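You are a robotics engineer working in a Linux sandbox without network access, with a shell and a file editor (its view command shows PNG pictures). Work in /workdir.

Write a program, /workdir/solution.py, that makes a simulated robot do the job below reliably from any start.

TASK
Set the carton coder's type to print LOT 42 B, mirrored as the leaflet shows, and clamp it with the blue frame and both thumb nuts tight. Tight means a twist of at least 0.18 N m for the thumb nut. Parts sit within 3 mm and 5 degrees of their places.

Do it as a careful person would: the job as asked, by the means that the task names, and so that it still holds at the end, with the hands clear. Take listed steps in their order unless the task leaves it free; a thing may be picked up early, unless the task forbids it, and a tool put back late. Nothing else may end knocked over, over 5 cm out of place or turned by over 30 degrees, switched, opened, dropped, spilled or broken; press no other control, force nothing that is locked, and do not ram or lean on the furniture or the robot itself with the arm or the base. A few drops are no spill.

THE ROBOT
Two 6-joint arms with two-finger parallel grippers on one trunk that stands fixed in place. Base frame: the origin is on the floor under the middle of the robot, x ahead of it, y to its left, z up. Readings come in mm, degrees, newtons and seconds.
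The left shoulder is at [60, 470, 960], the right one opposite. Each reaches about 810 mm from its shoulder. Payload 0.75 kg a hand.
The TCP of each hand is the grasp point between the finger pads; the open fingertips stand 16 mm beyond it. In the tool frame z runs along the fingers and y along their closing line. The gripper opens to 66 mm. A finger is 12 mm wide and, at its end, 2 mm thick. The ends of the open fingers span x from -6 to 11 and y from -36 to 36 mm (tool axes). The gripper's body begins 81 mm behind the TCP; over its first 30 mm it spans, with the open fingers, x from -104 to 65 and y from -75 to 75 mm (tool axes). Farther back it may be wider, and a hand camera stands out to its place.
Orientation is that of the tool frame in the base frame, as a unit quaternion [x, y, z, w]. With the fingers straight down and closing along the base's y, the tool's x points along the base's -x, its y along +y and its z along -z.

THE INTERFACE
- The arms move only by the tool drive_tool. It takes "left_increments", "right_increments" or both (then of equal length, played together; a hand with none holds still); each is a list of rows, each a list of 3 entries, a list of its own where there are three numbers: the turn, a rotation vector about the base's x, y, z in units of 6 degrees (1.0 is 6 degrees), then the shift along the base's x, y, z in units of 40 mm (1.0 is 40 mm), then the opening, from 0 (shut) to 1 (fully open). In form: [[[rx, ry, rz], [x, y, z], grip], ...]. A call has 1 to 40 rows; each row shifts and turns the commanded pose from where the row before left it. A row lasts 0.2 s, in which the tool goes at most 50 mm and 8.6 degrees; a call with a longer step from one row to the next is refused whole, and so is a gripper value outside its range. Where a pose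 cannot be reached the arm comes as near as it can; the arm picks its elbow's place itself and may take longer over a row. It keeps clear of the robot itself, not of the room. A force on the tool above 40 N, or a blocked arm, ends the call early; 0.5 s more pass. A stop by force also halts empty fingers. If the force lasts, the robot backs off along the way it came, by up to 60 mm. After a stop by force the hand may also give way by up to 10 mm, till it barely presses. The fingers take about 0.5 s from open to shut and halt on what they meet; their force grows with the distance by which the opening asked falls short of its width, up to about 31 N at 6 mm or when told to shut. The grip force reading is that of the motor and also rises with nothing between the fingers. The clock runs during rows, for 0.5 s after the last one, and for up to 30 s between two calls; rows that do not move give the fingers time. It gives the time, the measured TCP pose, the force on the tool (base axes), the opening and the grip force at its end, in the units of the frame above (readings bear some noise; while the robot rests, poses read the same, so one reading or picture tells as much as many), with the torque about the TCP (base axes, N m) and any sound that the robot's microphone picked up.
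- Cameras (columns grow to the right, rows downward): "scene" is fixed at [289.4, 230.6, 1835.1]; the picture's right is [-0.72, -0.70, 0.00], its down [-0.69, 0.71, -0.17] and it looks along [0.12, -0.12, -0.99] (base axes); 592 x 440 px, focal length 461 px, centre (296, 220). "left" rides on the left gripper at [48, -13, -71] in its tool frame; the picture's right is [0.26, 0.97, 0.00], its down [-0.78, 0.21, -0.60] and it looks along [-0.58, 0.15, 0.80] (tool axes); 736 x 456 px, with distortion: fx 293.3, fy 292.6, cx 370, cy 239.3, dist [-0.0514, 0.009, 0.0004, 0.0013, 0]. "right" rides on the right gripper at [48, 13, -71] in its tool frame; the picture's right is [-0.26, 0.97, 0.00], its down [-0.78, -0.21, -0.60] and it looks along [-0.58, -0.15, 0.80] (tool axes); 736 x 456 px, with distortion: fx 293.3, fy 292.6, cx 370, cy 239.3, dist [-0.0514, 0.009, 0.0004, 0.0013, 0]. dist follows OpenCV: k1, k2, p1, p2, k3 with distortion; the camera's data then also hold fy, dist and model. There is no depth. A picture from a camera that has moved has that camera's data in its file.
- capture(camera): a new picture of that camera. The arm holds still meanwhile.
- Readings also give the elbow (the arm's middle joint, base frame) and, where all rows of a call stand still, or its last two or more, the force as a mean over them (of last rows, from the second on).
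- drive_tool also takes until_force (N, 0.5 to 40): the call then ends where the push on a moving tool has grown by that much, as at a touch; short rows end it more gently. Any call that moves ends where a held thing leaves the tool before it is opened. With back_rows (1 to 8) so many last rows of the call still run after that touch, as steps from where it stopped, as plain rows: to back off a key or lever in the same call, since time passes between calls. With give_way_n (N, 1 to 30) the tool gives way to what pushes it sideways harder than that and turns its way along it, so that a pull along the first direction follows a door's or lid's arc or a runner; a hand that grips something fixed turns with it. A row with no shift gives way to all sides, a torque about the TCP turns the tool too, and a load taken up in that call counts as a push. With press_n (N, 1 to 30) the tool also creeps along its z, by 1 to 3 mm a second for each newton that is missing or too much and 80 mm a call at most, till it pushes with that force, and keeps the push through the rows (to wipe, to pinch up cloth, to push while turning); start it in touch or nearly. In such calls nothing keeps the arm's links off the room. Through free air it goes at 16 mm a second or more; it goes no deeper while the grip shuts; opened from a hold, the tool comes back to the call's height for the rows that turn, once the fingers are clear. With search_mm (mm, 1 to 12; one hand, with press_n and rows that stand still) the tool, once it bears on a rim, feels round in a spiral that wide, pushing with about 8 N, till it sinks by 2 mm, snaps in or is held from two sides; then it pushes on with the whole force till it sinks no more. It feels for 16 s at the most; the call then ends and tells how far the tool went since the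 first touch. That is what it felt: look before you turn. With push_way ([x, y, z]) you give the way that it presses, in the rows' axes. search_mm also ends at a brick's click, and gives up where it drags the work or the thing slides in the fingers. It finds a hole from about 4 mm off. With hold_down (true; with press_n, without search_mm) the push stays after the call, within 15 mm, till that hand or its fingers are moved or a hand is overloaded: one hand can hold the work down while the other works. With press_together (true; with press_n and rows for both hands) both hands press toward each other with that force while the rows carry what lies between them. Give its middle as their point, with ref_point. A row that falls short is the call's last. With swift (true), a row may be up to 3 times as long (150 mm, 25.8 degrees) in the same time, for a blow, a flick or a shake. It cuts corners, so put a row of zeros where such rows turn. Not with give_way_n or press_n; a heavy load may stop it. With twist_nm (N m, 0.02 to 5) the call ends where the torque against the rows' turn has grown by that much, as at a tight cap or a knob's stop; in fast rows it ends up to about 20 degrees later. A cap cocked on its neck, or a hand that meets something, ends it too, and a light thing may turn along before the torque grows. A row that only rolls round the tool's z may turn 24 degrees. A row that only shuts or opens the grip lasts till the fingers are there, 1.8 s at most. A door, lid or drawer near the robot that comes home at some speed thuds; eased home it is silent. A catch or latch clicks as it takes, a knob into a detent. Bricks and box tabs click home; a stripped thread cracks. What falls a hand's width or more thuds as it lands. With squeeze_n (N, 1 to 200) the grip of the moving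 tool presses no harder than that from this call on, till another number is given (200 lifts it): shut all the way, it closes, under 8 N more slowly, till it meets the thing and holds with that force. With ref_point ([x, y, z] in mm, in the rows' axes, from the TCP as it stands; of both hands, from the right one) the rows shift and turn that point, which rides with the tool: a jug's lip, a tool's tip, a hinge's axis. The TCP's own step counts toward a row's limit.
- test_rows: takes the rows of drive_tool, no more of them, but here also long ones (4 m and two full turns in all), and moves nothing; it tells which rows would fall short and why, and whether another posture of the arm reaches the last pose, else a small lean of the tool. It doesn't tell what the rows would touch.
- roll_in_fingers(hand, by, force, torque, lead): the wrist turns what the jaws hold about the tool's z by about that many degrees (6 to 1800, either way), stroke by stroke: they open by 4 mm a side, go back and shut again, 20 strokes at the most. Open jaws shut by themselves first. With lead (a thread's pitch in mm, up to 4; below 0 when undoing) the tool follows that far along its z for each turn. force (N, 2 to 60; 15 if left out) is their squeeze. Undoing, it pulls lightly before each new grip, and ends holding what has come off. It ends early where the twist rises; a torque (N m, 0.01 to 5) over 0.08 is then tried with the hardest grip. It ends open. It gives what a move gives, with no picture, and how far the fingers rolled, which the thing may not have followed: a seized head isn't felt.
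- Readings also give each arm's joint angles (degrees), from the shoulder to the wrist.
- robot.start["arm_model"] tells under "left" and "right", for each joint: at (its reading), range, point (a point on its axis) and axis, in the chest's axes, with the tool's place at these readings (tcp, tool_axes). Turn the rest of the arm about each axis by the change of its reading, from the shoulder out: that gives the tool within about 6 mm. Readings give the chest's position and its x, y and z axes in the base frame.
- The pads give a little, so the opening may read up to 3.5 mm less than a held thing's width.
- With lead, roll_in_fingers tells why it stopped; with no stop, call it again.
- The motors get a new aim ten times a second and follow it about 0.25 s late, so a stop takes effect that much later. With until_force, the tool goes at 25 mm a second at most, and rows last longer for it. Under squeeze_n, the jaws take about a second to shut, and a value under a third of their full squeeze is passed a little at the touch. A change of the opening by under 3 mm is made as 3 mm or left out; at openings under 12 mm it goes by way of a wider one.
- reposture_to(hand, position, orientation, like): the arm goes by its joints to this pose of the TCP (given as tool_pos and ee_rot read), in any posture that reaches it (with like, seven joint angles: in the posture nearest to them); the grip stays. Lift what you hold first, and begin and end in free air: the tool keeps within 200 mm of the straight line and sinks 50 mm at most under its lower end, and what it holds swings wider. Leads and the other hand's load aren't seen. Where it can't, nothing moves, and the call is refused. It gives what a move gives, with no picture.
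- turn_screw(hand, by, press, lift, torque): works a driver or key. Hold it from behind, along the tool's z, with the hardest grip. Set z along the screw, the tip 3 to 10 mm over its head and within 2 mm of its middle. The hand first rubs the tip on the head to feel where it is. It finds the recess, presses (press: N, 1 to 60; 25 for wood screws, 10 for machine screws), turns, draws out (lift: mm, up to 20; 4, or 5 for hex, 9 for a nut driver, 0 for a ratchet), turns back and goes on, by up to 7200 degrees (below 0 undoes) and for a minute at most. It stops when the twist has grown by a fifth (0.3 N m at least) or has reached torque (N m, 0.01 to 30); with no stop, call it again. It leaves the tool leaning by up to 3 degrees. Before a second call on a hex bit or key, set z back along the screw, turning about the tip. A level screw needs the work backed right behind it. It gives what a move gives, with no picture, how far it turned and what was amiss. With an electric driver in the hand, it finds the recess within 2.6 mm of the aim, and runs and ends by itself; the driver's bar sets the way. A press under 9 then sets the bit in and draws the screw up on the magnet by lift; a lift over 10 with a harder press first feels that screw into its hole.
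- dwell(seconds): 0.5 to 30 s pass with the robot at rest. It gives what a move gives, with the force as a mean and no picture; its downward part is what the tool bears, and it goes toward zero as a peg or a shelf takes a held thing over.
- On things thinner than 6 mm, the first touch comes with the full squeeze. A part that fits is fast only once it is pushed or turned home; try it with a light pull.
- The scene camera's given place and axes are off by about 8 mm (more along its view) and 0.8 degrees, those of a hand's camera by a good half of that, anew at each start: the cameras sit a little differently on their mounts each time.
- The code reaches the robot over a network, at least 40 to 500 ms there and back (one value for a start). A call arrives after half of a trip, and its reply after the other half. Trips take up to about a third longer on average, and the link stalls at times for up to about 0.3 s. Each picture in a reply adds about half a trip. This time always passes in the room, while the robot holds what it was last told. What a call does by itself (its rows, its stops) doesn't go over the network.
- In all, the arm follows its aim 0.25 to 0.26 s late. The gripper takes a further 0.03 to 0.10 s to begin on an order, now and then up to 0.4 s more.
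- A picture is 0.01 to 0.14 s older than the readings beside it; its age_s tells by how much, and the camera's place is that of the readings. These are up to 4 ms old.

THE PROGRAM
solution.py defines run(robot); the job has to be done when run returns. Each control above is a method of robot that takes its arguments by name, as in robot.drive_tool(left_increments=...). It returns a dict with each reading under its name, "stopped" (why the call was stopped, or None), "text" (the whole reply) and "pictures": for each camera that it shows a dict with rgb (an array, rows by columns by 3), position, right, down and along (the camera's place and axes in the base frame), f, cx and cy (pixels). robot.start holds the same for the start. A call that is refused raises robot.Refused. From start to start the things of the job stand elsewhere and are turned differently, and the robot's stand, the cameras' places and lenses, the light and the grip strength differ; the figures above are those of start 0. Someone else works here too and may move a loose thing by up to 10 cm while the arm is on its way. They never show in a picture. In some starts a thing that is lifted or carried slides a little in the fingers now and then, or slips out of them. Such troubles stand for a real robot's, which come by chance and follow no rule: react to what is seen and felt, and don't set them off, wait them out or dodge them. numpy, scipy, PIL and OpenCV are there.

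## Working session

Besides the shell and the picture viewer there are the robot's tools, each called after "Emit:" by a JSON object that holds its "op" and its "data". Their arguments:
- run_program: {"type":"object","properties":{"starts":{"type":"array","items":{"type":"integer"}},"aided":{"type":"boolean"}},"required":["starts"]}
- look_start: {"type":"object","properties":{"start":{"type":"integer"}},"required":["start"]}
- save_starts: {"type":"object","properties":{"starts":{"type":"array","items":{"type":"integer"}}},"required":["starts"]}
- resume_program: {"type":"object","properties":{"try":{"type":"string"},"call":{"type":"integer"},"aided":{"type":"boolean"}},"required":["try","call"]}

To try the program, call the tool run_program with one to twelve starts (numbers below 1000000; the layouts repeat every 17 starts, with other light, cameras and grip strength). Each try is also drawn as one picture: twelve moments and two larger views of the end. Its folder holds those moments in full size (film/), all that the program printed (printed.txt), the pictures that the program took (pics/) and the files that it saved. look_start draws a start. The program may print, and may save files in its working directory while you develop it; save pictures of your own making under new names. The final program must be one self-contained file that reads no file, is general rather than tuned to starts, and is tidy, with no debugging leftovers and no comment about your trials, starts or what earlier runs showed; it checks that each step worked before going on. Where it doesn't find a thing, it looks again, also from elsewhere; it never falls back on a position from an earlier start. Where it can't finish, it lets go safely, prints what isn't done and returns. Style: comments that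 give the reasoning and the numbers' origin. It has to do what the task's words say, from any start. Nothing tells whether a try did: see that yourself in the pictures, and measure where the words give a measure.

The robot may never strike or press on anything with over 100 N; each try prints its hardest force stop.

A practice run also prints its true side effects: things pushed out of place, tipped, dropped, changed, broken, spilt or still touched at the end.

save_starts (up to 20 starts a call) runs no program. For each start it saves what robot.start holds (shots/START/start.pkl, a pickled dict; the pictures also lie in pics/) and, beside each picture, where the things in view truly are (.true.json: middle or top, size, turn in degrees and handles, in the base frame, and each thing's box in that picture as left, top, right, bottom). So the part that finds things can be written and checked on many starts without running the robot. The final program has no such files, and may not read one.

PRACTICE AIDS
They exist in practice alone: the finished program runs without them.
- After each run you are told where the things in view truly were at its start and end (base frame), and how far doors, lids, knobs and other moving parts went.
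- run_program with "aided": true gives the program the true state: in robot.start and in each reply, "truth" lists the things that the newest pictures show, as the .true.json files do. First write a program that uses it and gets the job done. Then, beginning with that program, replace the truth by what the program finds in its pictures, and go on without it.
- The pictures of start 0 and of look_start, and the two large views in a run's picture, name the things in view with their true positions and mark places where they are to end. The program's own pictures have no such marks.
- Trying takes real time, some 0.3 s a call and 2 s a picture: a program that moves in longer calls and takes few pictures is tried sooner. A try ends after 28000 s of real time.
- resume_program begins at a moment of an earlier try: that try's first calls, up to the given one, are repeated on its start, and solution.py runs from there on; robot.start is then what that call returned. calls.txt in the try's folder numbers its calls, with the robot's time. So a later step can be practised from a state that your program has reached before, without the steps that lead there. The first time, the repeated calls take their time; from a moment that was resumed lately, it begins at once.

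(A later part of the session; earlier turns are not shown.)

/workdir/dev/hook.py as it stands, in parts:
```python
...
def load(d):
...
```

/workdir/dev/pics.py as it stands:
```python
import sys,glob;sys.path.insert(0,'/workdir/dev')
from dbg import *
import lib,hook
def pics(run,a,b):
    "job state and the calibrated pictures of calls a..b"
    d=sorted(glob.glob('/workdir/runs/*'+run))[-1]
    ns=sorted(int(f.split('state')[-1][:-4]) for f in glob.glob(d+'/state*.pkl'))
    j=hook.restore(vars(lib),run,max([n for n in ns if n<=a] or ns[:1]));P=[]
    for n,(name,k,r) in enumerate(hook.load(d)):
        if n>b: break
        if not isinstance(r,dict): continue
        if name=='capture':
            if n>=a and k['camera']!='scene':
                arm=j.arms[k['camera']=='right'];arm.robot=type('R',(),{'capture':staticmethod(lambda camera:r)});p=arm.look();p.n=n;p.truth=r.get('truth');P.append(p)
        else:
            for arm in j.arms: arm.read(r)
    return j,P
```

```bash
cd /workdir && sed -n 1660,2185p solution.py
```

```text
        self.focus = part
        for _ in range(6):
            arm, grip, stopover = self.plan(part, final)
            if arm is None:
                self.free_hands()
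                if np.isinf(self.grip_costs(part, part.kind.alike(part.pose)).min()):
                    self.draw_nearer(part)
                self.survey()        # there may be more room by now
                break
            if not arm.held:
                self.pick(arm, part, grip)
            if stopover is None:
                return arm
            doubtful = part.kind is NUT or not upright(part.pose)        # a nut topples and rolls
            self.put_down(arm, stopover)
            if doubtful and not arm.held:
                self.read_anew(part, arm.look())
        raise Trouble(f"the {part.kind.name} does not come into a grip that fits it")

    def draw_nearer(self, part):
        """Pinch a part that no square grip reaches, never mind how, and move it within reach."""
        others, own = self.obstacles(without=[part]), [obstacle(part.pose, part.kind.corners)]
        low = lowest(part.kind, part.pose) + 5
        tools = np.array([grip_at((*part.middle[:2], low + abs(tilt) / 7), azimuth, tilt)
                          for azimuth in range(0, 360, 10) for tilt in TILTS[abs(TILTS) <= 60]])
        openings = np.arange(36, 67, 6)      # the narrowest that fits is the most nearly square
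        fits = [np.where((clearance(tools, wide, own) > 3) & (clearance(tools, wide, others) > 0),
                         wide / 10, np.inf) for wide in openings]
        costs = np.array([fits + strain(arm, tools) + awkwardness(tools) for arm in self.workers])
        spots = self.resting_places(part)[:, :3, 3]
        if np.isinf(costs.min()) or not len(spots):
            raise Trouble(f"no hand gets at the {part.kind.name}")
        a, o, t = np.unravel_index(costs.argmin(), costs.shape)
        arm, tool = self.workers[a], tools[t]
        ends = np.array([shifted(tool, (spot - part.middle) * (1, 1, 0)) for spot in spots])
        out = norm((spots - SHOULDER[arm.side])[:, :2], axis=1)
        costs = (strain(arm, ends) + abs(out - HANDY) / 50 + norm(spots - part.middle, axis=1) / 200
                 - clearance(ends, FULL_OPENING, others[1:]).clip(None, 20) / 4)
        arm.grip = openings[o] / FULL_OPENING
        self.travel(arm, raised(tool, HOVER + 10))
        arm.settle(raised(tool, 24), 2.5)
        arm.line(tool, 0.2, free=False)
        for opening in range(openings[o] - 3, -1, -3):       # slowly, as the jaws will turn it
            arm.set_opening(opening)
        arm.held, arm.hold = part, inv(arm.tool) @ part.pose
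        arm.line(raised(arm.tool, HOVER), 0.3)
        self.put_down(arm, ends[costs.argmin()], look=False)

    def read_anew(self, part, picture):
        """See how a part has come to rest, and that it is the one it was taken for."""
        others = self.fitted + [other for other in self.parts if other is not part]
        alike = list(BLOCKS.values()) if part.kind.stuff == "brass" else [part.kind]
        seen, _ = self.examine(alike, self.under(part), [picture], others)
        if seen and seen.kind is not part.kind and not upright(seen.pose):
            seen, _ = self.examine([part.kind], self.under(seen), [picture], others)
        if not seen or seen.kind is not part.kind or seen.score < 0.6:
            self.survey()
            raise Trouble(f"the {part.kind.name} is not where it was put")
        part.pose = seen.pose

    def measure(self, part, picture, slack=8, least=0.58):
        """Update a part's pose from a near picture, which shows its place better than its lean.

        It may be `slack` mm off, and at `least` this share of its edges has to show.
        """
        _, pixel = likeness(part.kind, part.pose, picture, slack)
        guess = shifted(part.pose, picture.on_level(pixel, part.middle[2])[0] - part.middle)
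        found = max((fit(part.edges, m, [picture], (2, 2, 1, 1, 1, 3), (8, 4, 2))
                     for m in (guess, part.pose)), key=lambda f: f.count)
        if found.share < least or found.count < 25:
            raise Trouble(f"the {part.kind.name} is not where it was")
        part.pose = found.pose
        rest = part.kind.settled(part.pose, self.table)
        if lean(inv(rest) @ part.pose) < 4.5:
            part.pose = shifted(rest, part.middle - apply(rest, part.kind.middle))

    def pick(self, arm, part, index):
        """Look at the part from just above its grip, as it may have been moved, and take it."""
        grip, width = part.kind.grips[index], part.kind.widths[index]
        arm.grip = 1.0
        self.travel(arm, raised(part.pose @ grip, HOVER + 10))
        self.measure(part, arm.look())
        target = part.pose @ grip
        arm.grip = (width + PLAY) / FULL_OPENING
        arm.line(raised(target, 18))
        arm.settle(raised(target, 18), 2.5)
        arm.line(target, 0.2, free=part.kind is not FRAME)
        if part.kind is not FRAME:
            arm.settle(target, 1.6)
        arm.shut_on(part.kind.name, width)
        # The jaws centre and square the part; along the pads it stays where it was.
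        x, _, z, _, pitch, _ = six(pose(*-PAD) @ inv(arm.tool) @ target @ pose(*PAD))
        arm.held, arm.hold = part, pose(*PAD) @ pose(x, 0, z, ry=pitch) @ pose(*-PAD) @ inv(grip)
        arm.grip_index = index
        arm.line(raised(arm.tool, HOVER), 0.3)
        self.check_hold(arm, arm.look())

    @staticmethod
    def check_hold(arm, picture):
        """Measure how the part sits in the fingers, as it may have slid.

        A shift across the camera's line of sight shows plainly.  Depth and pitch do not,
        so they change only if that makes the fit clearly better.
        """
        def best_fit(depth, pitch):
            model, spread = moved(arm.held.edges, local), (1.5, 0.5, depth, 0.2, pitch, 0.2)
            return max((fit(model, pads, [picture], spread, (10, 5, 3, 2), pads @ pose(slide))
                        for slide in (0, -4, 4)), key=lambda f: f.share)

        kind, pads = arm.held.kind, arm.tool @ pose(*PAD, ry=-SIGHT)
        local = inv(pads) @ arm.tool @ arm.hold
        found, free = best_fit(0.2, 0.2), best_fit(1, 2)
        if free.share > found.share + 0.12:
            found = free
        if arm.opening < EMPTY or found.share < 0.45:
            raise Trouble(f"the {kind.name} is not in the fingers as it was gripped")
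        arm.hold = inv(arm.tool) @ found.pose @ local

    @staticmethod
    def let_go(arm, rest):
        """Open and lift the hand; `rest` is the pose in which the part is expected to stay."""
        arm.relax()
        arm.held.pose, arm.held = rest, None
        arm.set_opening(arm.opening + PLAY)
        arm.line(raised(arm.tool, HOVER), 0.3)

    def put_down(self, arm, tool, look=True):
        """Set the held part on the table with a push of 1 N; keep it if the place is taken."""
        part = arm.held
        self.travel(arm, raised(tool, 36))
        if look:
            self.check_hold(arm, arm.look())
        tool = raised(tool, self.table - lowest(part.kind, tool @ arm.hold))
        arm.line(raised(tool, -4), 0.2, free=False)
        if look and arm.miss(tool)[2] > 6:       # something is there: strike the place off
            cell = (apply(inv(self.holder) @ tool, PAD)[:2] - WORK_AREA[0]) / 2
            cv2.circle(self.room, tuple(map(int, cell)), 25, 0, -1)
            arm.line(raised(arm.tool, HOVER), 0.3)
        else:
            self.let_go(arm, part.kind.settled(arm.tool @ arm.hold, self.table))

    def put_aside(self, arm):
        """Put the held part down on the nearest free place."""
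        places = raised(self.resting_places(arm.held), 4)        # the fingertips may touch first
        tools = places @ inv(arm.hold)
        gaps = clearance(tools, arm.opening + PLAY, self.obstacles(without=[arm.held]))
        way = norm((tools - arm.tool) / (2, 2, 2, 200), axis=(1, 2))     # 1: 90 degrees or 200 mm
        costs = (strain(arm, tools) + awkwardness(tools) + self.brink(tools)
                 - gaps.clip(None, 8) / 4 + way)
        if not np.isfinite(costs).any():
            raise Trouble(f"there is no room to put the {arm.held.kind.name} down")
        self.put_down(arm, tools[costs.argmin()], look=False)

    def free_hands(self):
        """Put down what the hands hold, and lift them out of the work."""
        for arm in self.workers:
            if arm.held and arm.opening > EMPTY:
                self.put_aside(arm)
            elif arm.held:
                self.let_go(arm, arm.tool @ arm.hold)
            elif arm.tool[2, 3] < self.table + 100:
                arm.relax()
                arm.set_opening(arm.opening + (PLAY if arm.grip == 0 else 0))
                arm.line(raised(arm.tool, HOVER), 0.3)

    def withdraw(self):
        """End with both hands empty and well clear of the bench."""
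        try:
            self.free_hands()
            for arm in self.workers:
                self.park(arm)
        except Trouble as trouble:
            print(f"The hands are not clear: {trouble}")


# ---------------------------------------------------------------- turning a nut

TIGHT = 0.21                 # the task's 0.18 N m, and 0.03 for the noise of the reading
SEATED = 0.15                # a free nut takes under 0.1 N m
PITCH = 1.0                  # the studs are M6
FREE_TURNS = 5.6             # a nut comes down on the frame after six turns or a little more


class Spanner:
    """One hand at one nut, which it turns stroke by stroke round the stud's axis."""

    def __init__(self, arm, nut, grip, yaw, longest):
        self.arm, self.nut, self.grip, self.yaw, self.longest = arm, nut, grip, yaw, longest
        self.angle = 0               # where in its stroke the hand is

    def place(self, angle):
        return pose(*self.nut.pose[:3, 3], rz=self.yaw - angle)

    def arc(self, end, step, press=0):
        """The joint path from the hand's present angle to another."""
        angles = np.linspace(self.angle, end, 1 + max(1, round(abs(end - self.angle) / step)))
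        self.angle = end
        places = raised([self.place(angle) for angle in angles], -press)
        return inverse(self.arm.side, places @ self.grip)

    def stroke(self, start, length, **limit):
        """Take hold, turn clockwise and let go.  Returns whether the limit on twist was met."""
        arm, resisted = self.arm, False
        arm.follow(np.vstack([arm.joints, self.arc(start, 5)]))
        arm.settle(self.place(start) @ self.grip, 3)
        arm.shut_on(NUT.name, NUT.width)
        try:
            if length > 25:          # 4 mm too deep is 1 N, which starts the thread
                path = np.vstack([arm.joints, self.arc(start + length, 5, press=4)])
                arm.follow(path, free=False, **limit)
            else:
                arm.wring(self.arc(start + length, 3), **limit)
        except Resisted:
            self.angle = start + length / 2
            self.angle -= six(inv(self.place(self.angle)) @ arm.tool @ inv(self.grip))[5]
            resisted = True
        before = self.nut.turns
        self.nut.turns += (self.angle - start) / 360
        self.nut.pose = raised(self.nut.pose, PITCH * (min(before, 6) - min(self.nut.turns, 6)))
        arm.set_opening(NUT.width + PLAY)
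        return resisted

    def run_down(self):
        """Turn until the nut resists twice in a row.

        Fingers that slip far roll off the nut, so the strokes are short where it may resist.
        """
        resisted = 0
        while resisted < 2 and self.nut.turns < 7.5:
            free = 0 if resisted else 360 * (FREE_TURNS - self.nut.turns)
            length = np.clip(free, 24, self.longest)
            resisted = resisted + 1 if self.stroke(0, length, twist_nm=SEATED) else 0

    def wring(self, rounds):
        """Twist as hard as the fingers hold, from three places between the 12 knurls."""
        for start in (0, 6, 12) * rounds:
            self.stroke(start, 18)

    def tighten(self):
        """Returns whether the nut has stood the twist that makes it tight."""
        self.run_down()
        self.wring(3)                # the frame bends, so the nut yields for up to 90 degrees more
        for start in (0, 6, 0, 6):
            stood = self.stroke(start, 24, twist_nm=TIGHT)
            self.wring(2)            # after a stop the wrist swings back, which may loosen the nut
            if stood:
                return True
        return False


# ---------------------------------------------------------------- the job

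# Blocks and frame have the play to go in leaning sideways, which gives up to 44 mm more reach.
ROLLS = (0, -4, 4, -8, 8, -12, 12)


class Job(Handler):
    """The leaflet's steps: the four blocks, the frame, then each nut put on and tightened."""

    def __init__(self, robot):
        super().__init__(robot)
        self.tight = []              # the nuts that are known to be tight

    def undone(self):
        return ([f"the {kind.name} is not in its place" for kind in ORDER[len(self.fitted):]]
                + ["a nut is not tight"] * (2 - len(self.tight)))

    def work(self):
        """Take step after step.  After a trouble, free the hands, look again and go on."""
        troubles = 0
        while self.undone():
            try:
                if troubles:
                    self.recover()
                self.next_step()
                troubles = 0
            except Trouble as trouble:
                troubles += 1
                self.failures += [arm.tool for arm in self.workers if not arm.parked]
                if troubles > 9 or len(self.failures) > 30:
                    raise
                print(f"Trying again: {trouble}")

    def next_step(self):
        if self.fitted and self.fitted[-1].kind is NUT and self.fitted[-1] not in self.tight:
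            self.focus = self.fitted[-1]
            self.tighten(self.focus)
        else:
            kind = ORDER[len(self.fitted)]
            self.focus = self.wanted(kind)
            step = {FRAME: self.set_frame, NUT: self.set_nut}.get(kind, self.set_block)
            step(self.focus)

    def wanted(self, kind):
        """The loose part of this kind nearest the holder, sought again if none is known."""
        if not any(part.kind is kind for part in self.parts):
            self.survey()
        known = [part for part in self.parts if part.kind is kind]
        if not known:
            raise Trouble(f"the {kind.name} is not to be seen")
        return min(known, key=lambda part: norm(part.middle - self.holder[:3, 3]))

    def recover(self):
        """Free the hands and look at what is now where the trouble was."""
        self.free_hands()
        misplaced = self.first_misplaced([])
        while misplaced:             # it has to be set anew, and so has all that came after it
            first = self.fitted.index(misplaced)
            self.fitted, self.parts = self.fitted[:first], self.parts + self.fitted[first:]
            self.survey(misplaced.middle)
            misplaced = self.first_misplaced([])
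        if self.focus in self.parts:
            self.survey(self.focus.middle)

    # ---- putting parts in their places

    def sight_holder(self, arm, picture):
        """Where this picture has the holder: the calibration's last error drops out."""
        for part in self.fitted + [Part(arm.held.kind, arm.tool @ arm.hold, 1)]:
            for solid in part.kind.solids:
                picture.hide(apply(part.pose, solid), 4)
        found = fit(pocket_edges, self.holder, [picture], (2, 2, 1.5, 0.4, 0.4, 0.6), (8, 5, 3, 2))
        return found.pose if found.count > 15 else self.holder

    def hover(self, arm, place):
        """Bring the held part to a pose in the holder's frame and see how things really stand."""
        self.travel(arm, self.holder @ place @ inv(arm.hold))
        picture = arm.look()
        self.check_hold(arm, picture)
        return self.sight_holder(arm, picture)

    @staticmethod
    def seat(arm, goal, depth):
        """Lower the held part by `depth` to its goal; if it lands on a rim, stir it till it drops.

        The arm gives 4 mm a newton, so aiming a few millimetres too deep is a light push.
        The spiral's turns are 0.6 mm apart, which is less than any part's play.
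        """
        def tool(x, y, z, yaw=0):
            return shifted(goal @ pose(rz=yaw), (x, y, z)) @ inv(arm.hold)

        arm.line(tool(0, 0, depth + 4), 0.3, free=False)
        arm.line(tool(0, 0, depth - 6), 0.1, free=False)
        for half_turn in range(14):
            level = (arm.tool @ arm.hold)[2, 3] - goal[2, 3]
            if level < depth / 2:        # from there it drops home, should the fingers hold it up
                arm.line(tool(0, 0, -5), 0.15, free=False)
                return norm(arm.miss(tool(0, 0, 0))[:2]) < 6     # else it went down beside a stud
            level -= 1 + max(depth - level - 1, 0)               # where it sinks, follow it
            t = half_turn + np.linspace(0, 1, 12)
            spiral = [tool(r * np.cos(a), r * np.sin(a), level, 0.3 * r * np.sin(1.4 * a))
                      for r, a in zip(1 + 0.3 * t, np.pi * t)]
            arm.follow(inverse(arm.side, np.array(spiral)) + arm.pressing(1.2), 0.04, free=False)
        return False

    def bring(self, part, places, tolls=0):
        """Fetch a part for the handiest of these places (holder frame): the arm, and which one.

        Whatever a mishap has left on the holder is cleared away first.
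        """
        for other in self.parts:
            x, y, _ = abs(apply(inv(self.holder), other.middle))
            if other is not part and x < STUD_X - 15 and y < 20:
                any_grip = np.zeros((len(self.workers), len(other.kind.grips)))
                self.put_aside(self.fetch(other, any_grip))
        costs = self.grip_costs(part, self.holder @ places) + tolls
        if np.isinf(costs.min()):
            raise Trouble(f"no hand reaches the place of the {part.kind.name}")
        arm = self.fetch(part, costs.min(0))
        return arm, costs[:, self.workers.index(arm), arm.grip_index].argmin()

    def set_block(self, part):
        """Stand a block in the pocket 4 mm behind the row and slide it up toward the handle."""
        half = part.kind.length / 2
        home = POCKET_END - sum(other.kind.length for other in self.fitted) - half
        if self.lies_at(part, (home, 0, FLOOR)) and self.holder[:3, 0] @ part.pose[:3, 0] > 0.98:
            return self.count_in(part, pose(home, 0, FLOOR), [])
        arm, entry, end = self.bring_block(part, home)
        # The last block has no such room: it closes up the row and goes down along its neighbour.
        goal = entry @ pose(max(0, 2.1 + half - POCKET_END - entry[0, 3]))
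        for _ in range(3):
            holder = self.hover(arm, raised(entry, FACE_Z + 6))
            arm.line(holder @ raised(entry, RIM - FLOOR + 6) @ inv(arm.hold), 0.3)
            if self.seat(arm, holder @ goal, RIM - FLOOR):
                return self.slide_up(arm, holder, end, home)
        raise Trouble(f"the {part.kind.name} does not go into the pocket")

    def along_row(self, part):
        return (inv(self.holder) @ part.pose)[0, 3]

    def bring_block(self, part, home):
        """Fetch a block: the arm, and the poses at which it enters the pocket and is left.

        Where the arm is short of reach, the block stays at a stop that leaves 23 mm for the
        next one, which then pushes it on.
        """
        half = part.kind.length / 2
        touch = min([home] + [self.along_row(other) - other.kind.length / 2 - half
                              for other in self.fitted])
        ends = np.array([pose(stop, 0, FLOOR, rx=roll)
                         for stop in (home, min(home, 23 + half - POCKET_END)) for roll in ROLLS])
        entries = np.array([end @ pose(min(touch - end[0, 3], 0) - 4) for end in ends])
        pushing = self.holder @ ends[:, None] @ pose(4) @ part.kind.grips
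        tolls = (np.stack([strain(arm, pushing) for arm in self.workers], 1)
                 + (0.3 * (ends[:, 0, 3] < home) + lean(ends) / 5)[:, None, None]
                 + np.where(part.kind.widths == 18, 0, np.inf))      # its ends must be free
        arm, choice = self.bring(part, entries, tolls)
        return arm, entries[choice], ends[choice]

    def slide_up(self, arm, holder, end, home):
        """Push the held block, and the row before it, along the pocket with 1 to 2 N."""
        level = (inv(holder) @ arm.tool @ arm.hold)[2, 3] - FLOOR
        for beyond, lift in (4, -2), (5, 2), (7, -3):        # a short lift frees a wedged block
            aim = holder @ shifted(end, (beyond, 0, level + lift))
            arm.line(aim @ inv(arm.hold), 0.1, free=False)
            reached = min((inv(holder) @ arm.tool @ arm.hold)[0, 3], home)
            if lift < 0 and reached > end[0, 3] - 1.5:       # the row has 1.6 mm of play
                break
        front = reached + arm.held.kind.length / 2
        for other in reversed(self.fitted):
            x = max(self.along_row(other), front + other.kind.length / 2)
            other.pose = self.holder @ pose(x, 0, FLOOR)
            front += other.kind.length
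        self.leave(arm, pose(reached, 0, FLOOR))

    def set_frame(self, part):
        """Lay the frame on the blocks' flanges; it fits either way round."""
        home = pose(0, 0, FLOOR + FOOT)
        if self.lies_at(part, home[:3, 3]):
            return self.count_in(part, home, [])
        places = home @ [pose(rz=yaw) @ pose(rx=roll) for yaw in (0, 180) for roll in ROLLS]
        arm, choice = self.bring(part, places, lean(places)[:, None, None] / 5)
        self.slip_over_studs(arm, places[choice])

    def set_nut(self, part):
        """Stand a nut on the plain tip of a free stud."""
        studs = [x for x in (STUD_X, -STUD_X)
                 if not any(self.lies_at(nut, (x, 0)) for nut in self.tight)]
        for x in studs:
            for nut in self.parts:
                if nut.kind is NUT and self.lies_at(nut, (x, 0)):        # it was left or fell there
                    return self.count_in(nut, pose(x, 0, nut.pose[2, 3] - self.table), [])
        places = np.array([pose(studs[0], 0, THREAD_START, rz=yaw) for yaw in range(0, 360, 15)])
        arm, choice = self.bring(part, places)
        self.slip_over_studs(arm, places[choice])

    def lies_at(self, part, point):
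        """Whether a part was seen upright at a point, or over one, in the holder's frame."""
        seen = (inv(self.holder) @ part.pose)[:len(point), 3]
        return norm(seen - point) < 4 and lean(part.pose) < 15

    def slip_over_studs(self, arm, place):
        depth = STUD_TOP - place[2, 3]
        for _ in range(3):
            goal = self.hover(arm, raised(place, depth + 11)) @ place
            # Where nothing bears the part, the hand goes all the 5 mm that it aims too deep.
            if self.seat(arm, goal, depth) and (arm.tool @ arm.hold - goal)[2, 3] > -3.8:
                return self.leave(arm, pose(*place[:3, 3], rz=heading(place[:, 0])))
        raise Trouble(f"the {arm.held.kind.name} does not go over the stud")

    def leave(self, arm, place):
        part = arm.held
        self.let_go(arm, self.holder @ place)
        self.count_in(part, place, [arm.look()])

    def count_in(self, part, place, pictures):
        part.pose = self.holder @ place
        self.parts.remove(part)
        self.fitted.append(part)
        self.inspect(pictures)

    def inspect(self, pictures):
        misplaced = self.first_misplaced(pictures)
        if misplaced:
            raise Trouble(f"the {misplaced.kind.name} does not sit in its place")

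    def first_misplaced(self, pictures):
        """Check the parts that nothing holds down yet; in doubt, with a second pair of views."""
        for part in self.fitted:
            loose = part.kind.stuff == self.fitted[-1].kind.stuff and part not in self.tight
            if loose and not (self.sits(part, pictures) or self.sits(part, [])):
                return part
        return None

    # ---- tightening

    def spanner_for(self, nut):
        """The arm, grip, first heading and length of stroke that turn a nut with most ease."""
        yaws, spans = np.arange(0, -360, -15), (2, 3, 4, 6, 8, 12)       # 30 to 180 degrees
        places = np.array([pose(*nut.pose[:2, 3], self.table + THREAD_END, rz=yaw) for yaw in yaws])
        costs = self.grip_costs(nut, places)[..., :len(TILTS)]           # only the deep grips
        strokes = np.array([np.max([np.roll(costs, -k, 0) for k in range(span + 1)], 0) + 3 / span
                            for span in spans]) + (TILTS / 40) ** 2
        if np.isinf(strokes.min()):
            raise Trouble("no hand can turn the nut")
        span, first, a, g = np.unravel_index(strokes.argmin(), strokes.shape)
        return Spanner(self.workers[a], nut, NUT.grips[g], yaws[first], 15 * spans[span])

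    def tighten(self, nut):
        spanner = self.spanner_for(nut)
        arm, level = spanner.arm, nut.pose[2, 3]
        arm.grip = 1.0
        self.travel(arm, raised(spanner.place(0), HOVER + 10) @ spanner.grip)
        self.measure(nut, arm.look(), slack=3, least=0.42)       # it is as dark as the nest
        nut.pose = pose(*nut.pose[:2, 3], level)
        arm.grip = (NUT.width + PLAY) / FULL_OPENING
        arm.settle(spanner.place(0) @ spanner.grip, 1.6)
        proven = spanner.tighten()
        arm.line(raised(arm.tool, HOVER), 0.3)
        nut.pose[2, 3] = self.table + THREAD_END
        self.inspect([arm.look()])
        if not proven:
            print("A nut is as tight as the fingers can turn it, but its twist is not proven.")
        self.tight.append(nut)


def run(robot):
    job = Job(robot)
    try:
        job.find_holder()
        # The calibration's pictures already show much of the bench, up to the packing slips.
        job.survey(pictures=[picture for picture, _, _ in job.sightings], depth=170)
        job.work()
    except Exception as trouble:         # whatever went wrong, the hands still have to let go
        print(f"Giving up: {trouble}.  Not done: {', '.join(job.undone())}.")
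    job.withdraw()
```

```bash
cd /workdir && ls runs/048_start1012/pics | wc -l && ls runs/048_start1012/pics | head -400 | tr '\n' ' ' | cut -c1-3000; cat v; cat tmp/p4.py; cat dev/hook.py | head -120
```

```text
606
000_left.json 000_left.png 000_right.json 000_right.png 000_scene.json 000_scene.png 003_scene.json 003_scene.png 005_right.json 005_right.png 008_right.json 008_right.png 009_right.json 009_right.png 010_right.json 010_right.png 013_right.json 013_right.png 015_right.json 015_right.png 018_right.json 018_right.png 022_right.json 022_right.png 024_right.json 024_right.png 027_right.json 027_right.png 031_left.json 031_left.png 032_left.json 032_left.png 033_left.json 033_left.png 037_left.json 037_left.png 039_left.json 039_left.png 042_left.json 042_left.png 044_left.json 044_left.png 047_left.json 047_left.png 049_left.json 049_left.png 052_left.json 052_left.png 054_left.json 054_left.png 059_right.json 059_right.png 061_right.json 061_right.png 065_left.json 065_left.png 068_left.json 068_left.png 070_left.json 070_left.png 073_left.json 073_left.png 075_left.json 075_left.png 078_left.json 078_left.png 080_left.json 080_left.png 083_left.json 083_left.png 086_left.json 086_left.png 088_left.json 088_left.png 091_left.json 091_left.png 093_left.json 093_left.png 096_left.json 096_left.png 101_left.json 101_left.png 104_left.json 104_left.png 116_left.json 116_left.png 118_left.json 118_left.png 121_left.json 121_left.png 128_left.json 128_left.png 131_left.json 131_left.png 133_left.json 133_left.png 135_left.json 135_left.png 137_left.json 137_left.png 139_left.json 139_left.png 142_left.json 142_left.png 144_left.json 144_left.png 146_left.json 146_left.png 149_left.json 149_left.png 154_left.json 154_left.png 161_left.json 161_left.png 163_left.json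 163_left.png 165_left.json 165_left.png 167_left.json 167_left.png 169_left.json 169_left.png 171_left.json 171_left.png 174_left.json 174_left.png 176_left.json 176_left.png 178_left.json 178_left.png 180_left.json 180_left.png 182_left.json 182_left.png 185_left.json 185_left.png 187_left.json 187_left.png 189_left.json 189_left.png 191_left.json 191_left.png 193_left.json 193_left.png 195_left.json 195_left.png 199_right.json 199_right.png 202_left.json 202_left.png 204_left.json 204_left.png 206_left.json 206_left.png 210_right.json 210_right.png 212_right.json 212_right.png 216_left.json 216_left.png 218_left.json 218_left.png 220_left.json 220_left.png 222_left.json 222_left.png 224_left.json 224_left.png 227_left.json 227_left.png 229_left.json 229_left.png 231_left.json 231_left.png 233_left.json 233_left.png 235_left.json 235_left.png 238_left.json 238_left.png 240_left.json 240_left.png 242_left.json 242_left.png 244_left.json 244_left.png 246_left.json 246_left.png 248_left.json 248_left.png 256_left.json 256_left.png 258_left.json 258_left.png 260_left.json 260_left.png 262_left.json 262_left.png 264_left.json 264_left.png 266_left.json 266_left.png 268_left.json 268_left.png 271_left.json 271_left.png 273_left.json 273_left.png 276_right.json 276_right.png 279_left.json 279_left.png 282_left.json 282_left.png 284_left.json 284_left.png 287_right.json 287_right.png 289_right.json 28
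#!/usr/bin/env python3
# v RUN|dry pattern cols [size]  -> tmp/a.png
import sys,glob,re,cv2,numpy as np
d='/workdir/tmp/dry' if sys.argv[1]=='dry' else sorted(glob.glob('/workdir/runs/*'+sys.argv[1]))[-1]
F=[f for f in sorted(glob.glob(d+'/v*.jpg')) if re.search(sys.argv[2],f.split('/')[-1])];c=int(sys.argv[3]);s=int(sys.argv[4]) if len(sys.argv)>4 else 400
I=[cv2.resize(cv2.imread(f),(s,s),interpolation=cv2.INTER_AREA) for f in F]
while len(I)%c:I.append(I[0]*0)
cv2.imwrite('/workdir/tmp/a.png',np.vstack([np.hstack(I[i:i+c]) for i in range(0,len(I),c)]));print(len(F))
import sys;sys.path.insert(0,'dev')
from pics import *
j,P=pics(sys.argv[1],int(sys.argv[2]),int(sys.argv[3]))
print([p.n for p in P])
I=[cv2.putText(p.rgb[...,::-1].copy(),str(p.n),(5,20),0,.7,(0,255,255),2) for p in P[:4]]
while len(I)<4:I.append(I[0]*0)
cv2.imwrite('tmp/a.png',np.vstack([np.hstack(I[:2]),np.hstack(I[2:])]))
"development only: logs every call, lets a log be replayed"
import pickle,time,numpy as np,sys
np.set_printoptions(suppress=True,precision=2,linewidth=200)
class Rec:
    def __init__(s,r):
        s.r=r;s.Refused=r.Refused;s.start=r.start;s.f=open('log.pkl','wb');s.n=0;s.t=0;s.truth={};s.put('start',{},r.start)
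    def put(s,name,k,r):
        import cv2
        if isinstance(r,dict):
            r=dict(r);s.t=r.get('time',s.t);s.last=r
            for t in r.get('truth',[]): s.truth[t['name']+(str(t['centre']) if 'nut' in t['name'] else '')]=t
            r['pictures']={c:dict(p,rgb=cv2.imencode('.png',np.asarray(p['rgb']),[16,1])[1]) for c,p in r.get('pictures',{}).items()}
        pickle.dump((name,k,r),s.f);s.f.flush()
    def __getattr__(s,name):
        def call(**k):
            s.n+=1
            try: r=getattr(s.r,name)(**k)
            except s.r.Refused as e: s.put(name,k,str(e));raise
            s.put(name,k,r)
            ex=[l for l in r['text'].split('\n') if not l.startswith(('left_','right_','chest','time','left joints','right joints','stops so'))]
            if name!='capture' and (ex or r['stopped']) and 'torque grew' not in r['text']: s.note('REPLY',name,r['stopped'],ex)
            return r
        return call
def wrap(run,G):
    def run2(robot):
        rec=robot if hasattr(type(robot),'replay') else Rec(robot);out=open('out.txt','w')
        def note(*a):
            if isinstance(a[0],str) and a[0]=='STATE': save(G,a[1],'state%d.pkl'%rec.n);a=a[:1]+a[2:]
            if isinstance(a[0],str) and a[0]=='PIC':
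                import dbg,cv2,os
                if a[1]!='sight': pickle.dump((rec.n,a[1],{k:v for k,v in vars(a[2]).items() if k not in('arm','channels')},[(m.__self__.name,p) for m,p in a[5]],a[2].arm.tool,dict(rec.truth) if rec is not robot else 0),open('near.pkl','ab'))
                cv2.imwrite('v%04d%s.jpg'%(rec.n,a[1]),dbg.crop(a[2],a[3],a[4],400,a[5],'%d %s'%(rec.n,a[1]),.8));return
            if isinstance(a[0],str) and a[0]=='VIEWS':
                pickle.dump((rec.n,a[1],[{k:v for k,v in vars(p).items() if k not in('arm','channels')} for p in a[2]],*a[3:],dict(rec.truth) if rec is not robot else 0),open('views.pkl','ab'));return
            if isinstance(a[0],str) and a[0]=='TRU':
                arm,goal,hold=a[1:4];inv=np.linalg.inv
                Y=[t for t in rec.last.get('truth',[]) if 'nut' in t['name'] and np.linalg.norm(t['centre']-goal[:3,3])<50]
                a=('TW',*a[4:],rec.last[arm.side+'_wrist_torque'][2],rec.last[arm.side+'_finger_force'],Y[0]['yaw'] if Y else 'nan',G['six'](inv(goal)@arm.tool@hold)[:3].round(1),arm.opening)
            print('[%d %.0fs]'%(rec.n,rec.t),*['%.2f'%x if isinstance(x,(float,np.floating)) else x for x in a],file=out,flush=True)
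        G['note']=rec.note=note;G['REC']=rec
        try: return run(rec)
        except Exception:
            import traceback;e=sys.exc_info();note('CRASH',repr(e[1]),'\n',[(f.name,f.lineno) for f in traceback.extract_tb(e[2])][1:])
            if rec is robot: raise End('crash') from e[1]
    return run2
def load(d):
    import cv2
    f=open(d+'/log.pkl','rb')
    while 1:
        try: name,k,r=pickle.load(f)
        except EOFError: return
        if isinstance(r,dict):
            for p in r['pictures'].values(): p['rgb']=cv2.imdecode(p['rgb'],1)
        yield name,k,r
class End(BaseException): pass
class Replay:
    replay=True
    class Refused(Exception): pass
    def __init__(s,d,stop=1e9): s.L=load(d);s.last=s.start=next(s.L)[2];s.n=0;s.t=0;s.stop=stop
    def __getattr__(s,name):
        def call(**k):
            e=next(s.L,None);s.n+=1
            if e is None or e[0]!=name or s.n>s.stop: raise End((s.n,name))
            if isinstance(e[2],str): raise s.Refused(e[2])
            s.t=e[2].get('time',s.t);s.last=e[2];return e[2]
        return call
def save(G,obj,f):
    names={id(v):k for k,v in G.items() if isinstance(v,type) and v.__module__ not in('builtins',) and k!='Rotation' or k in('NUT','FRAME','REC')}
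    names.update({id(v):'B:'+k for k,v in G['BLOCKS'].items()})
    class P(pickle.Pickler):
        def persistent_id(s,o):
            if isinstance(o,G['Picture']): o.channels={}
            return names.get(id(o))
    P(open(f,'wb')).dump(obj)
def restore(G,run,n):
    import glob
    class U(pickle.Unpickler):
        def persistent_load(s,k): return G['BLOCKS'][k[2:]] if k.startswith('B:') else G.get(k)
    return U(open(sorted(glob.glob(f'/workdir/runs/*{run}'))[-1]+f'/state{n}.pkl','rb')).load()
```

View /workdir/runs/048_start1012/film.png

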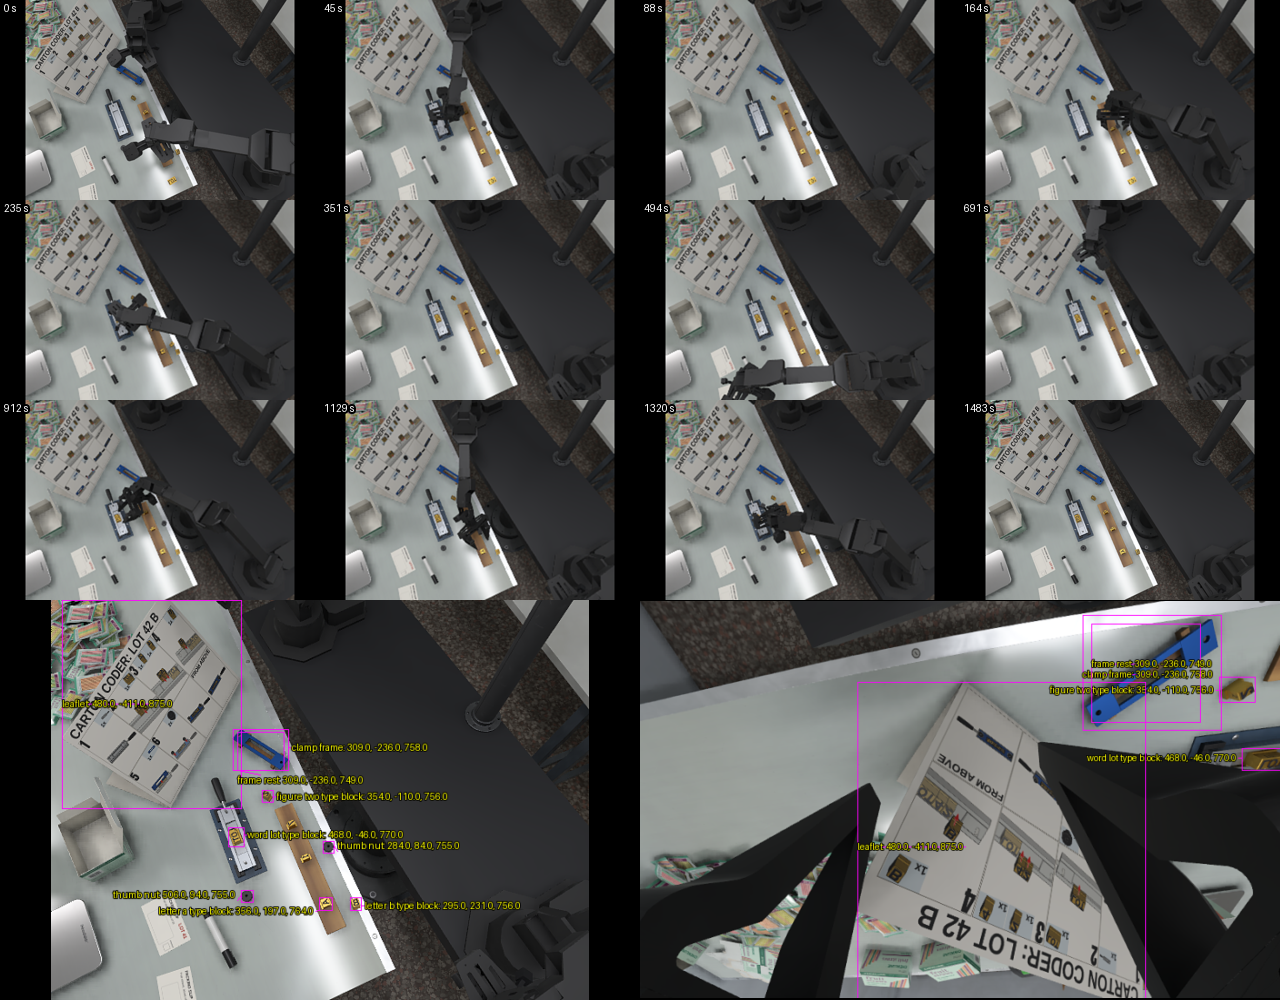

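```bash
cd /workdir && cat > tmp/pn.py <<'E'
import sys,glob,cv2,numpy as np
d=sorted(glob.glob('/workdir/runs/*'+sys.argv[1]))[-1]
I=[]
for n in sys.argv[2:]:
    f=glob.glob(d+'/pics/%03d_*.png'%int(n))[0]
    I.append(cv2.putText(cv2.imread(f),n,(5,20),0,.7,(0,255,255),2))
while len(I)%2:I.append(I[0]*0)
cv2.imwrite('/workdir/tmp/a.png',np.vstack([np.hstack(I[i:i+2]) for i in range(0,len(I),2)]))
E
python3 tmp/pn.py 048_start1012 121 128 131 149 154 161; sed -n 116,165p runs/048_start1012/calls.txt | tr '\n' ';'
```

```text
116 253.5 s capture;117 258.9 s drive_tool;118 259.0 s capture;119 261.8 s drive_tool;120 261.9 s capture;121 271.1 s drive_tool;122 271.3 s capture;123 273.2 s drive_tool;124 275.1 s drive_tool;125 276.3 s drive_tool;126 278.3 s drive_tool;127 278.5 s capture;128 280.8 s drive_tool;129 282.1 s drive_tool;130 282.9 s reposture_to;131 284.9 s drive_tool;132 288.8 s drive_tool;133 289.0 s capture;134 291.3 s drive_tool;135 291.4 s capture;136 294.4 s drive_tool;137 294.6 s capture;138 296.9 s drive_tool;139 297.1 s capture;140 299.4 s drive_tool;141 299.5 s capture;142 302.5 s drive_tool;143 302.6 s capture;144 305.2 s drive_tool;145 305.3 s capture;146 311.1 s drive_tool;147 311.2 s capture;148 313.4 s drive_tool;149 313.5 s capture;150 318.5 s drive_tool;151 318.6 s capture;152 320.8 s drive_tool;153 320.9 s capture;154 326.8 s drive_tool;155 326.9 s capture;156 330.8 s drive_tool;157 331.0 s capture;158 335.3 s drive_tool;159 335.5 s capture;160 337.6 s drive_tool;161 337.7 s capture;162 341.1 s drive_tool;163 341.2 s capture;164 343.6 s drive_tool;165 343.7 s capture;
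```

View /workdir/tmp/a.png

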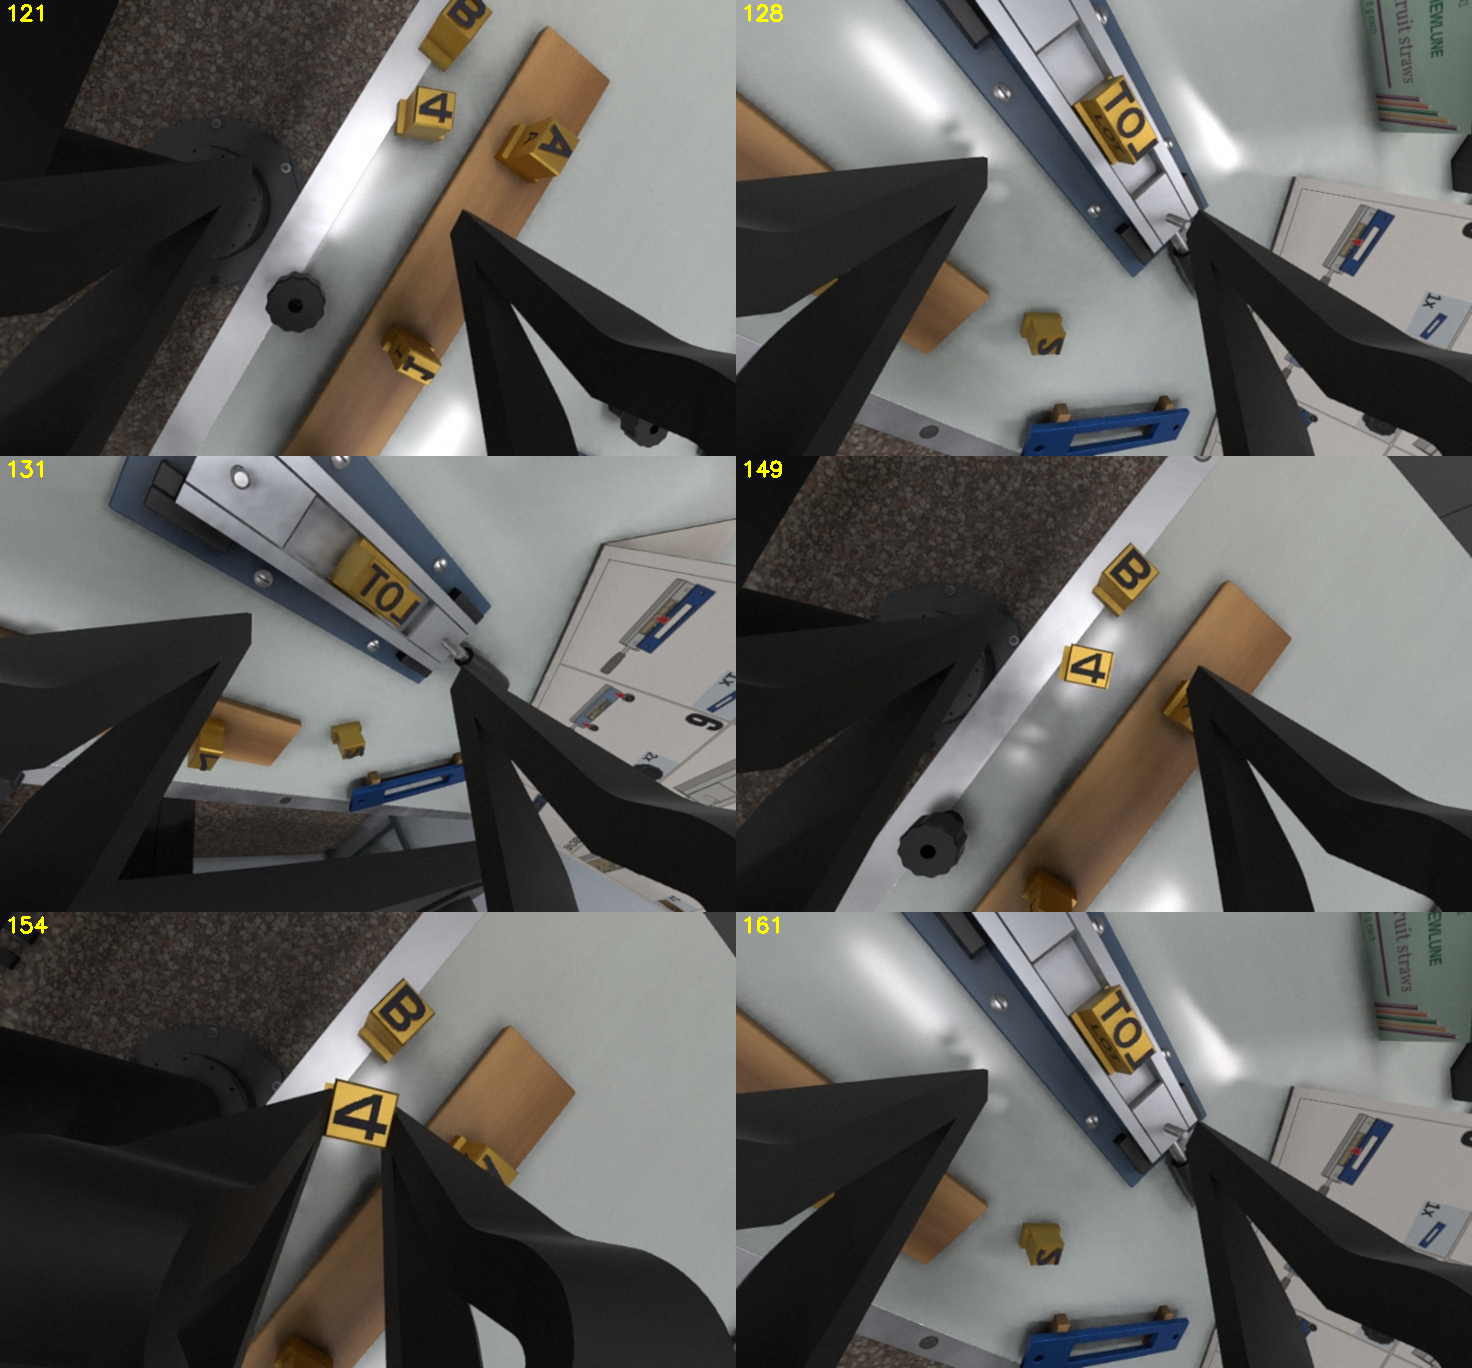

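```bash
cd /workdir && cp solution.py tmp/final_047.py && cp -r src tmp/src_047 && cat > solution.py <<'E'
def run(robot):
    print(robot.start["text"])
    r = robot.capture(camera="left")
    print([(t["name"], t["centre"]) for t in r.get("truth", []) if "four" in t["name"]])
    r = robot.capture(camera="scene")
    print([(t["name"], t["centre"]) for t in r.get("truth", []) if "four" in t["name"]])
E
python3 -c "
import json
for n in (149,154): print(json.load(open('/workdir/runs/048_start1012/pics/%d_left.json'%n)))"
```

```text
{'position': [291.9, 178.9, 898.5], 'right': [0.8409, 0.5139, 0.1695], 'down': [0.5084, -0.8577, 0.0774], 'along': [0.1851, 0.0211, -0.9825], 'f': 293.3, 'cx': 370.0, 'cy': 239.3, 'fy': 292.6, 'dist': [-0.0514, 0.009, 0.0004, 0.0013, 0], 'model': 'radial', 'age_s': 0.053}
{'position': [292.2, 180.8, 884.9], 'right': [0.8273, 0.5359, 0.1684], 'down': [0.5253, -0.8442, 0.1061], 'along': [0.199, 0.0007, -0.98], 'f': 293.3, 'cx': 370.0, 'cy': 239.3, 'fy': 292.6, 'dist': [-0.0514, 0.009, 0.0004, 0.0013, 0], 'model': 'radial', 'age_s': 0.051}
```

Emit:
{"op": "resume_program", "data": {"try": "048_start1012", "call": 128, "aided": true}}

```text
start 1012: the program ran to its end; ended at 281 s after 2 calls; force stops 0; side effects: type four on the floor; picture: runs/049_start1012/film.png
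truly, at the start (base frame, mm): letter b type block middle [295.0, 231.0, 756.0], turned 169.0 degrees; figure two type block middle [354.0, -110.0, 756.0], turned 30.0 degrees; figure four type block middle [287.0, 135.0, 756.0], turned 103.0 degrees; word lot type block middle [381.0, 327.0, 756.0], turned 0.0 degrees; clamp frame middle [309.0, -236.0, 758.0], turned -64.0 degrees; thumb nut middle [506.0, 94.0, 755.0], turned 140.0 degrees; thumb nut middle [284.0, 84.0, 755.0], turned 2.0 degrees; letter a type block middle [356.0, 197.0, 764.0], turned -96.0 degrees; figure one type block middle [344.0, 83.0, 764.0], turned -96.0 degrees; type board middle [346.0, 98.0, 747.0], turned -96.0 degrees; figure seven type block middle [336.0, -8.0, 764.0], turned -96.0 degrees; marker cap middle [600.0, 197.0, 751.0], turned 2.0 degrees; marker pen middle [603.0, 145.0, 752.0], turned 2.0 degrees; type holder middle [463.0, -90.0, 765.0], turned -96.0 degrees; frame rest middle [309.0, -236.0, 749.0], turned -64.0 degrees; packing slip middle [698.0, 53.0, 743.0], turned 89.0 degrees
truly, at the end (base frame, mm): letter b type block middle [295.0, 231.0, 756.0], turned 169.0 degrees; figure two type block middle [354.0, -110.0, 756.0], turned 30.0 degrees; word lot type block middle [468.0, -46.0, 770.0], turned -96.0 degrees; clamp frame middle [309.0, -236.0, 758.0], turned -64.0 degrees; thumb nut middle [506.0, 94.0, 755.0], turned 140.0 degrees; letter a type block middle [356.0, 197.0, 764.0], turned -96.0 degrees; type board middle [346.0, 98.0, 747.0], turned -96.0 degrees; type holder middle [463.0, -90.0, 765.0], turned -96.0 degrees; marker cap middle [600.0, 197.0, 751.0], turned 2.0 degrees; marker pen middle [603.0, 145.0, 752.0], turned 2.0 degrees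; leaflet middle [480.0, -411.0, 875.0], turned -141.0 degrees; frame rest middle [309.0, -236.0, 749.0], turned -64.0 degrees; packing slip middle [698.0, 53.0, 743.0], turned 89.0 degrees; packing slip middle [735.0, 220.0, 743.0], turned 78.0 degrees
truly, parts that move: rear open box tuck flap turns from 10 (shut) to 80 (open) degrees: 62 at the start, 62 to 62 on the way, 62 at the end; rear open box lid turns from 0 (shut) to 115 (open) degrees: 115 at the start, 115 to 115 on the way, 115 at the end; rear open box right dust flap turns from 0 (shut) to 150 (open) degrees: 112 at the start, 112 to 112 on the way, 112 at the end; rear open box left dust flap turns from 0 (shut) to 150 (open) degrees: 112 at the start, 112 to 112 on the way, 112 at the end
time: 280.8
left_tool_pos: [314.1, 168.8, 856.7]
left_ee_rot: [0.489, 0.836, 0.156, -0.192]
left_ft_force: [1.4, -1.8, 1.3]
left_wrist_torque: [0.06, -0.05, 0.02]
left_grip_width: 0.0
left_finger_force: 26.1
left_joint angles: [53.7, 34.9, 0.0, 83.0, -7.5, 89.9, -5.1]
left_elbow: [191.0, 292.1, 1172.1]
right_tool_pos: [248.6, -475.2, 1051.2]
right_ee_rot: [0.013, 1.0, -0.021, 0.002]
right_ft_force: [0.2, 0.2, 0.1]
right_wrist_torque: [-0.07, 0.01, -0.04]
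right_grip_width: 66.1
right_finger_force: 0.1
right_joint angles: [1.0, -32.6, 0.0, 121.5, -2.4, 91.1, 2.4]
right_elbow: [-51.8, -472.1, 1245.0]
left joints allow a turn about the tool's z of: [170.0, -180.0]
chest position: [0.1, -0.1, 959.9]
chest axes: [[1.0, 0.0, 0.0], [0.0, 1.0, 0.0], [0.0, 0.0, 1.0]]
heard: thud, thud
stopped in row 5 (left hand): the held thing left the tool; the commanded pose is now the measured one
[('figure four type block', [375.0, 554.0, 31.0])]
[('figure four type block', [337.0, 550.0, 6.0])]
```

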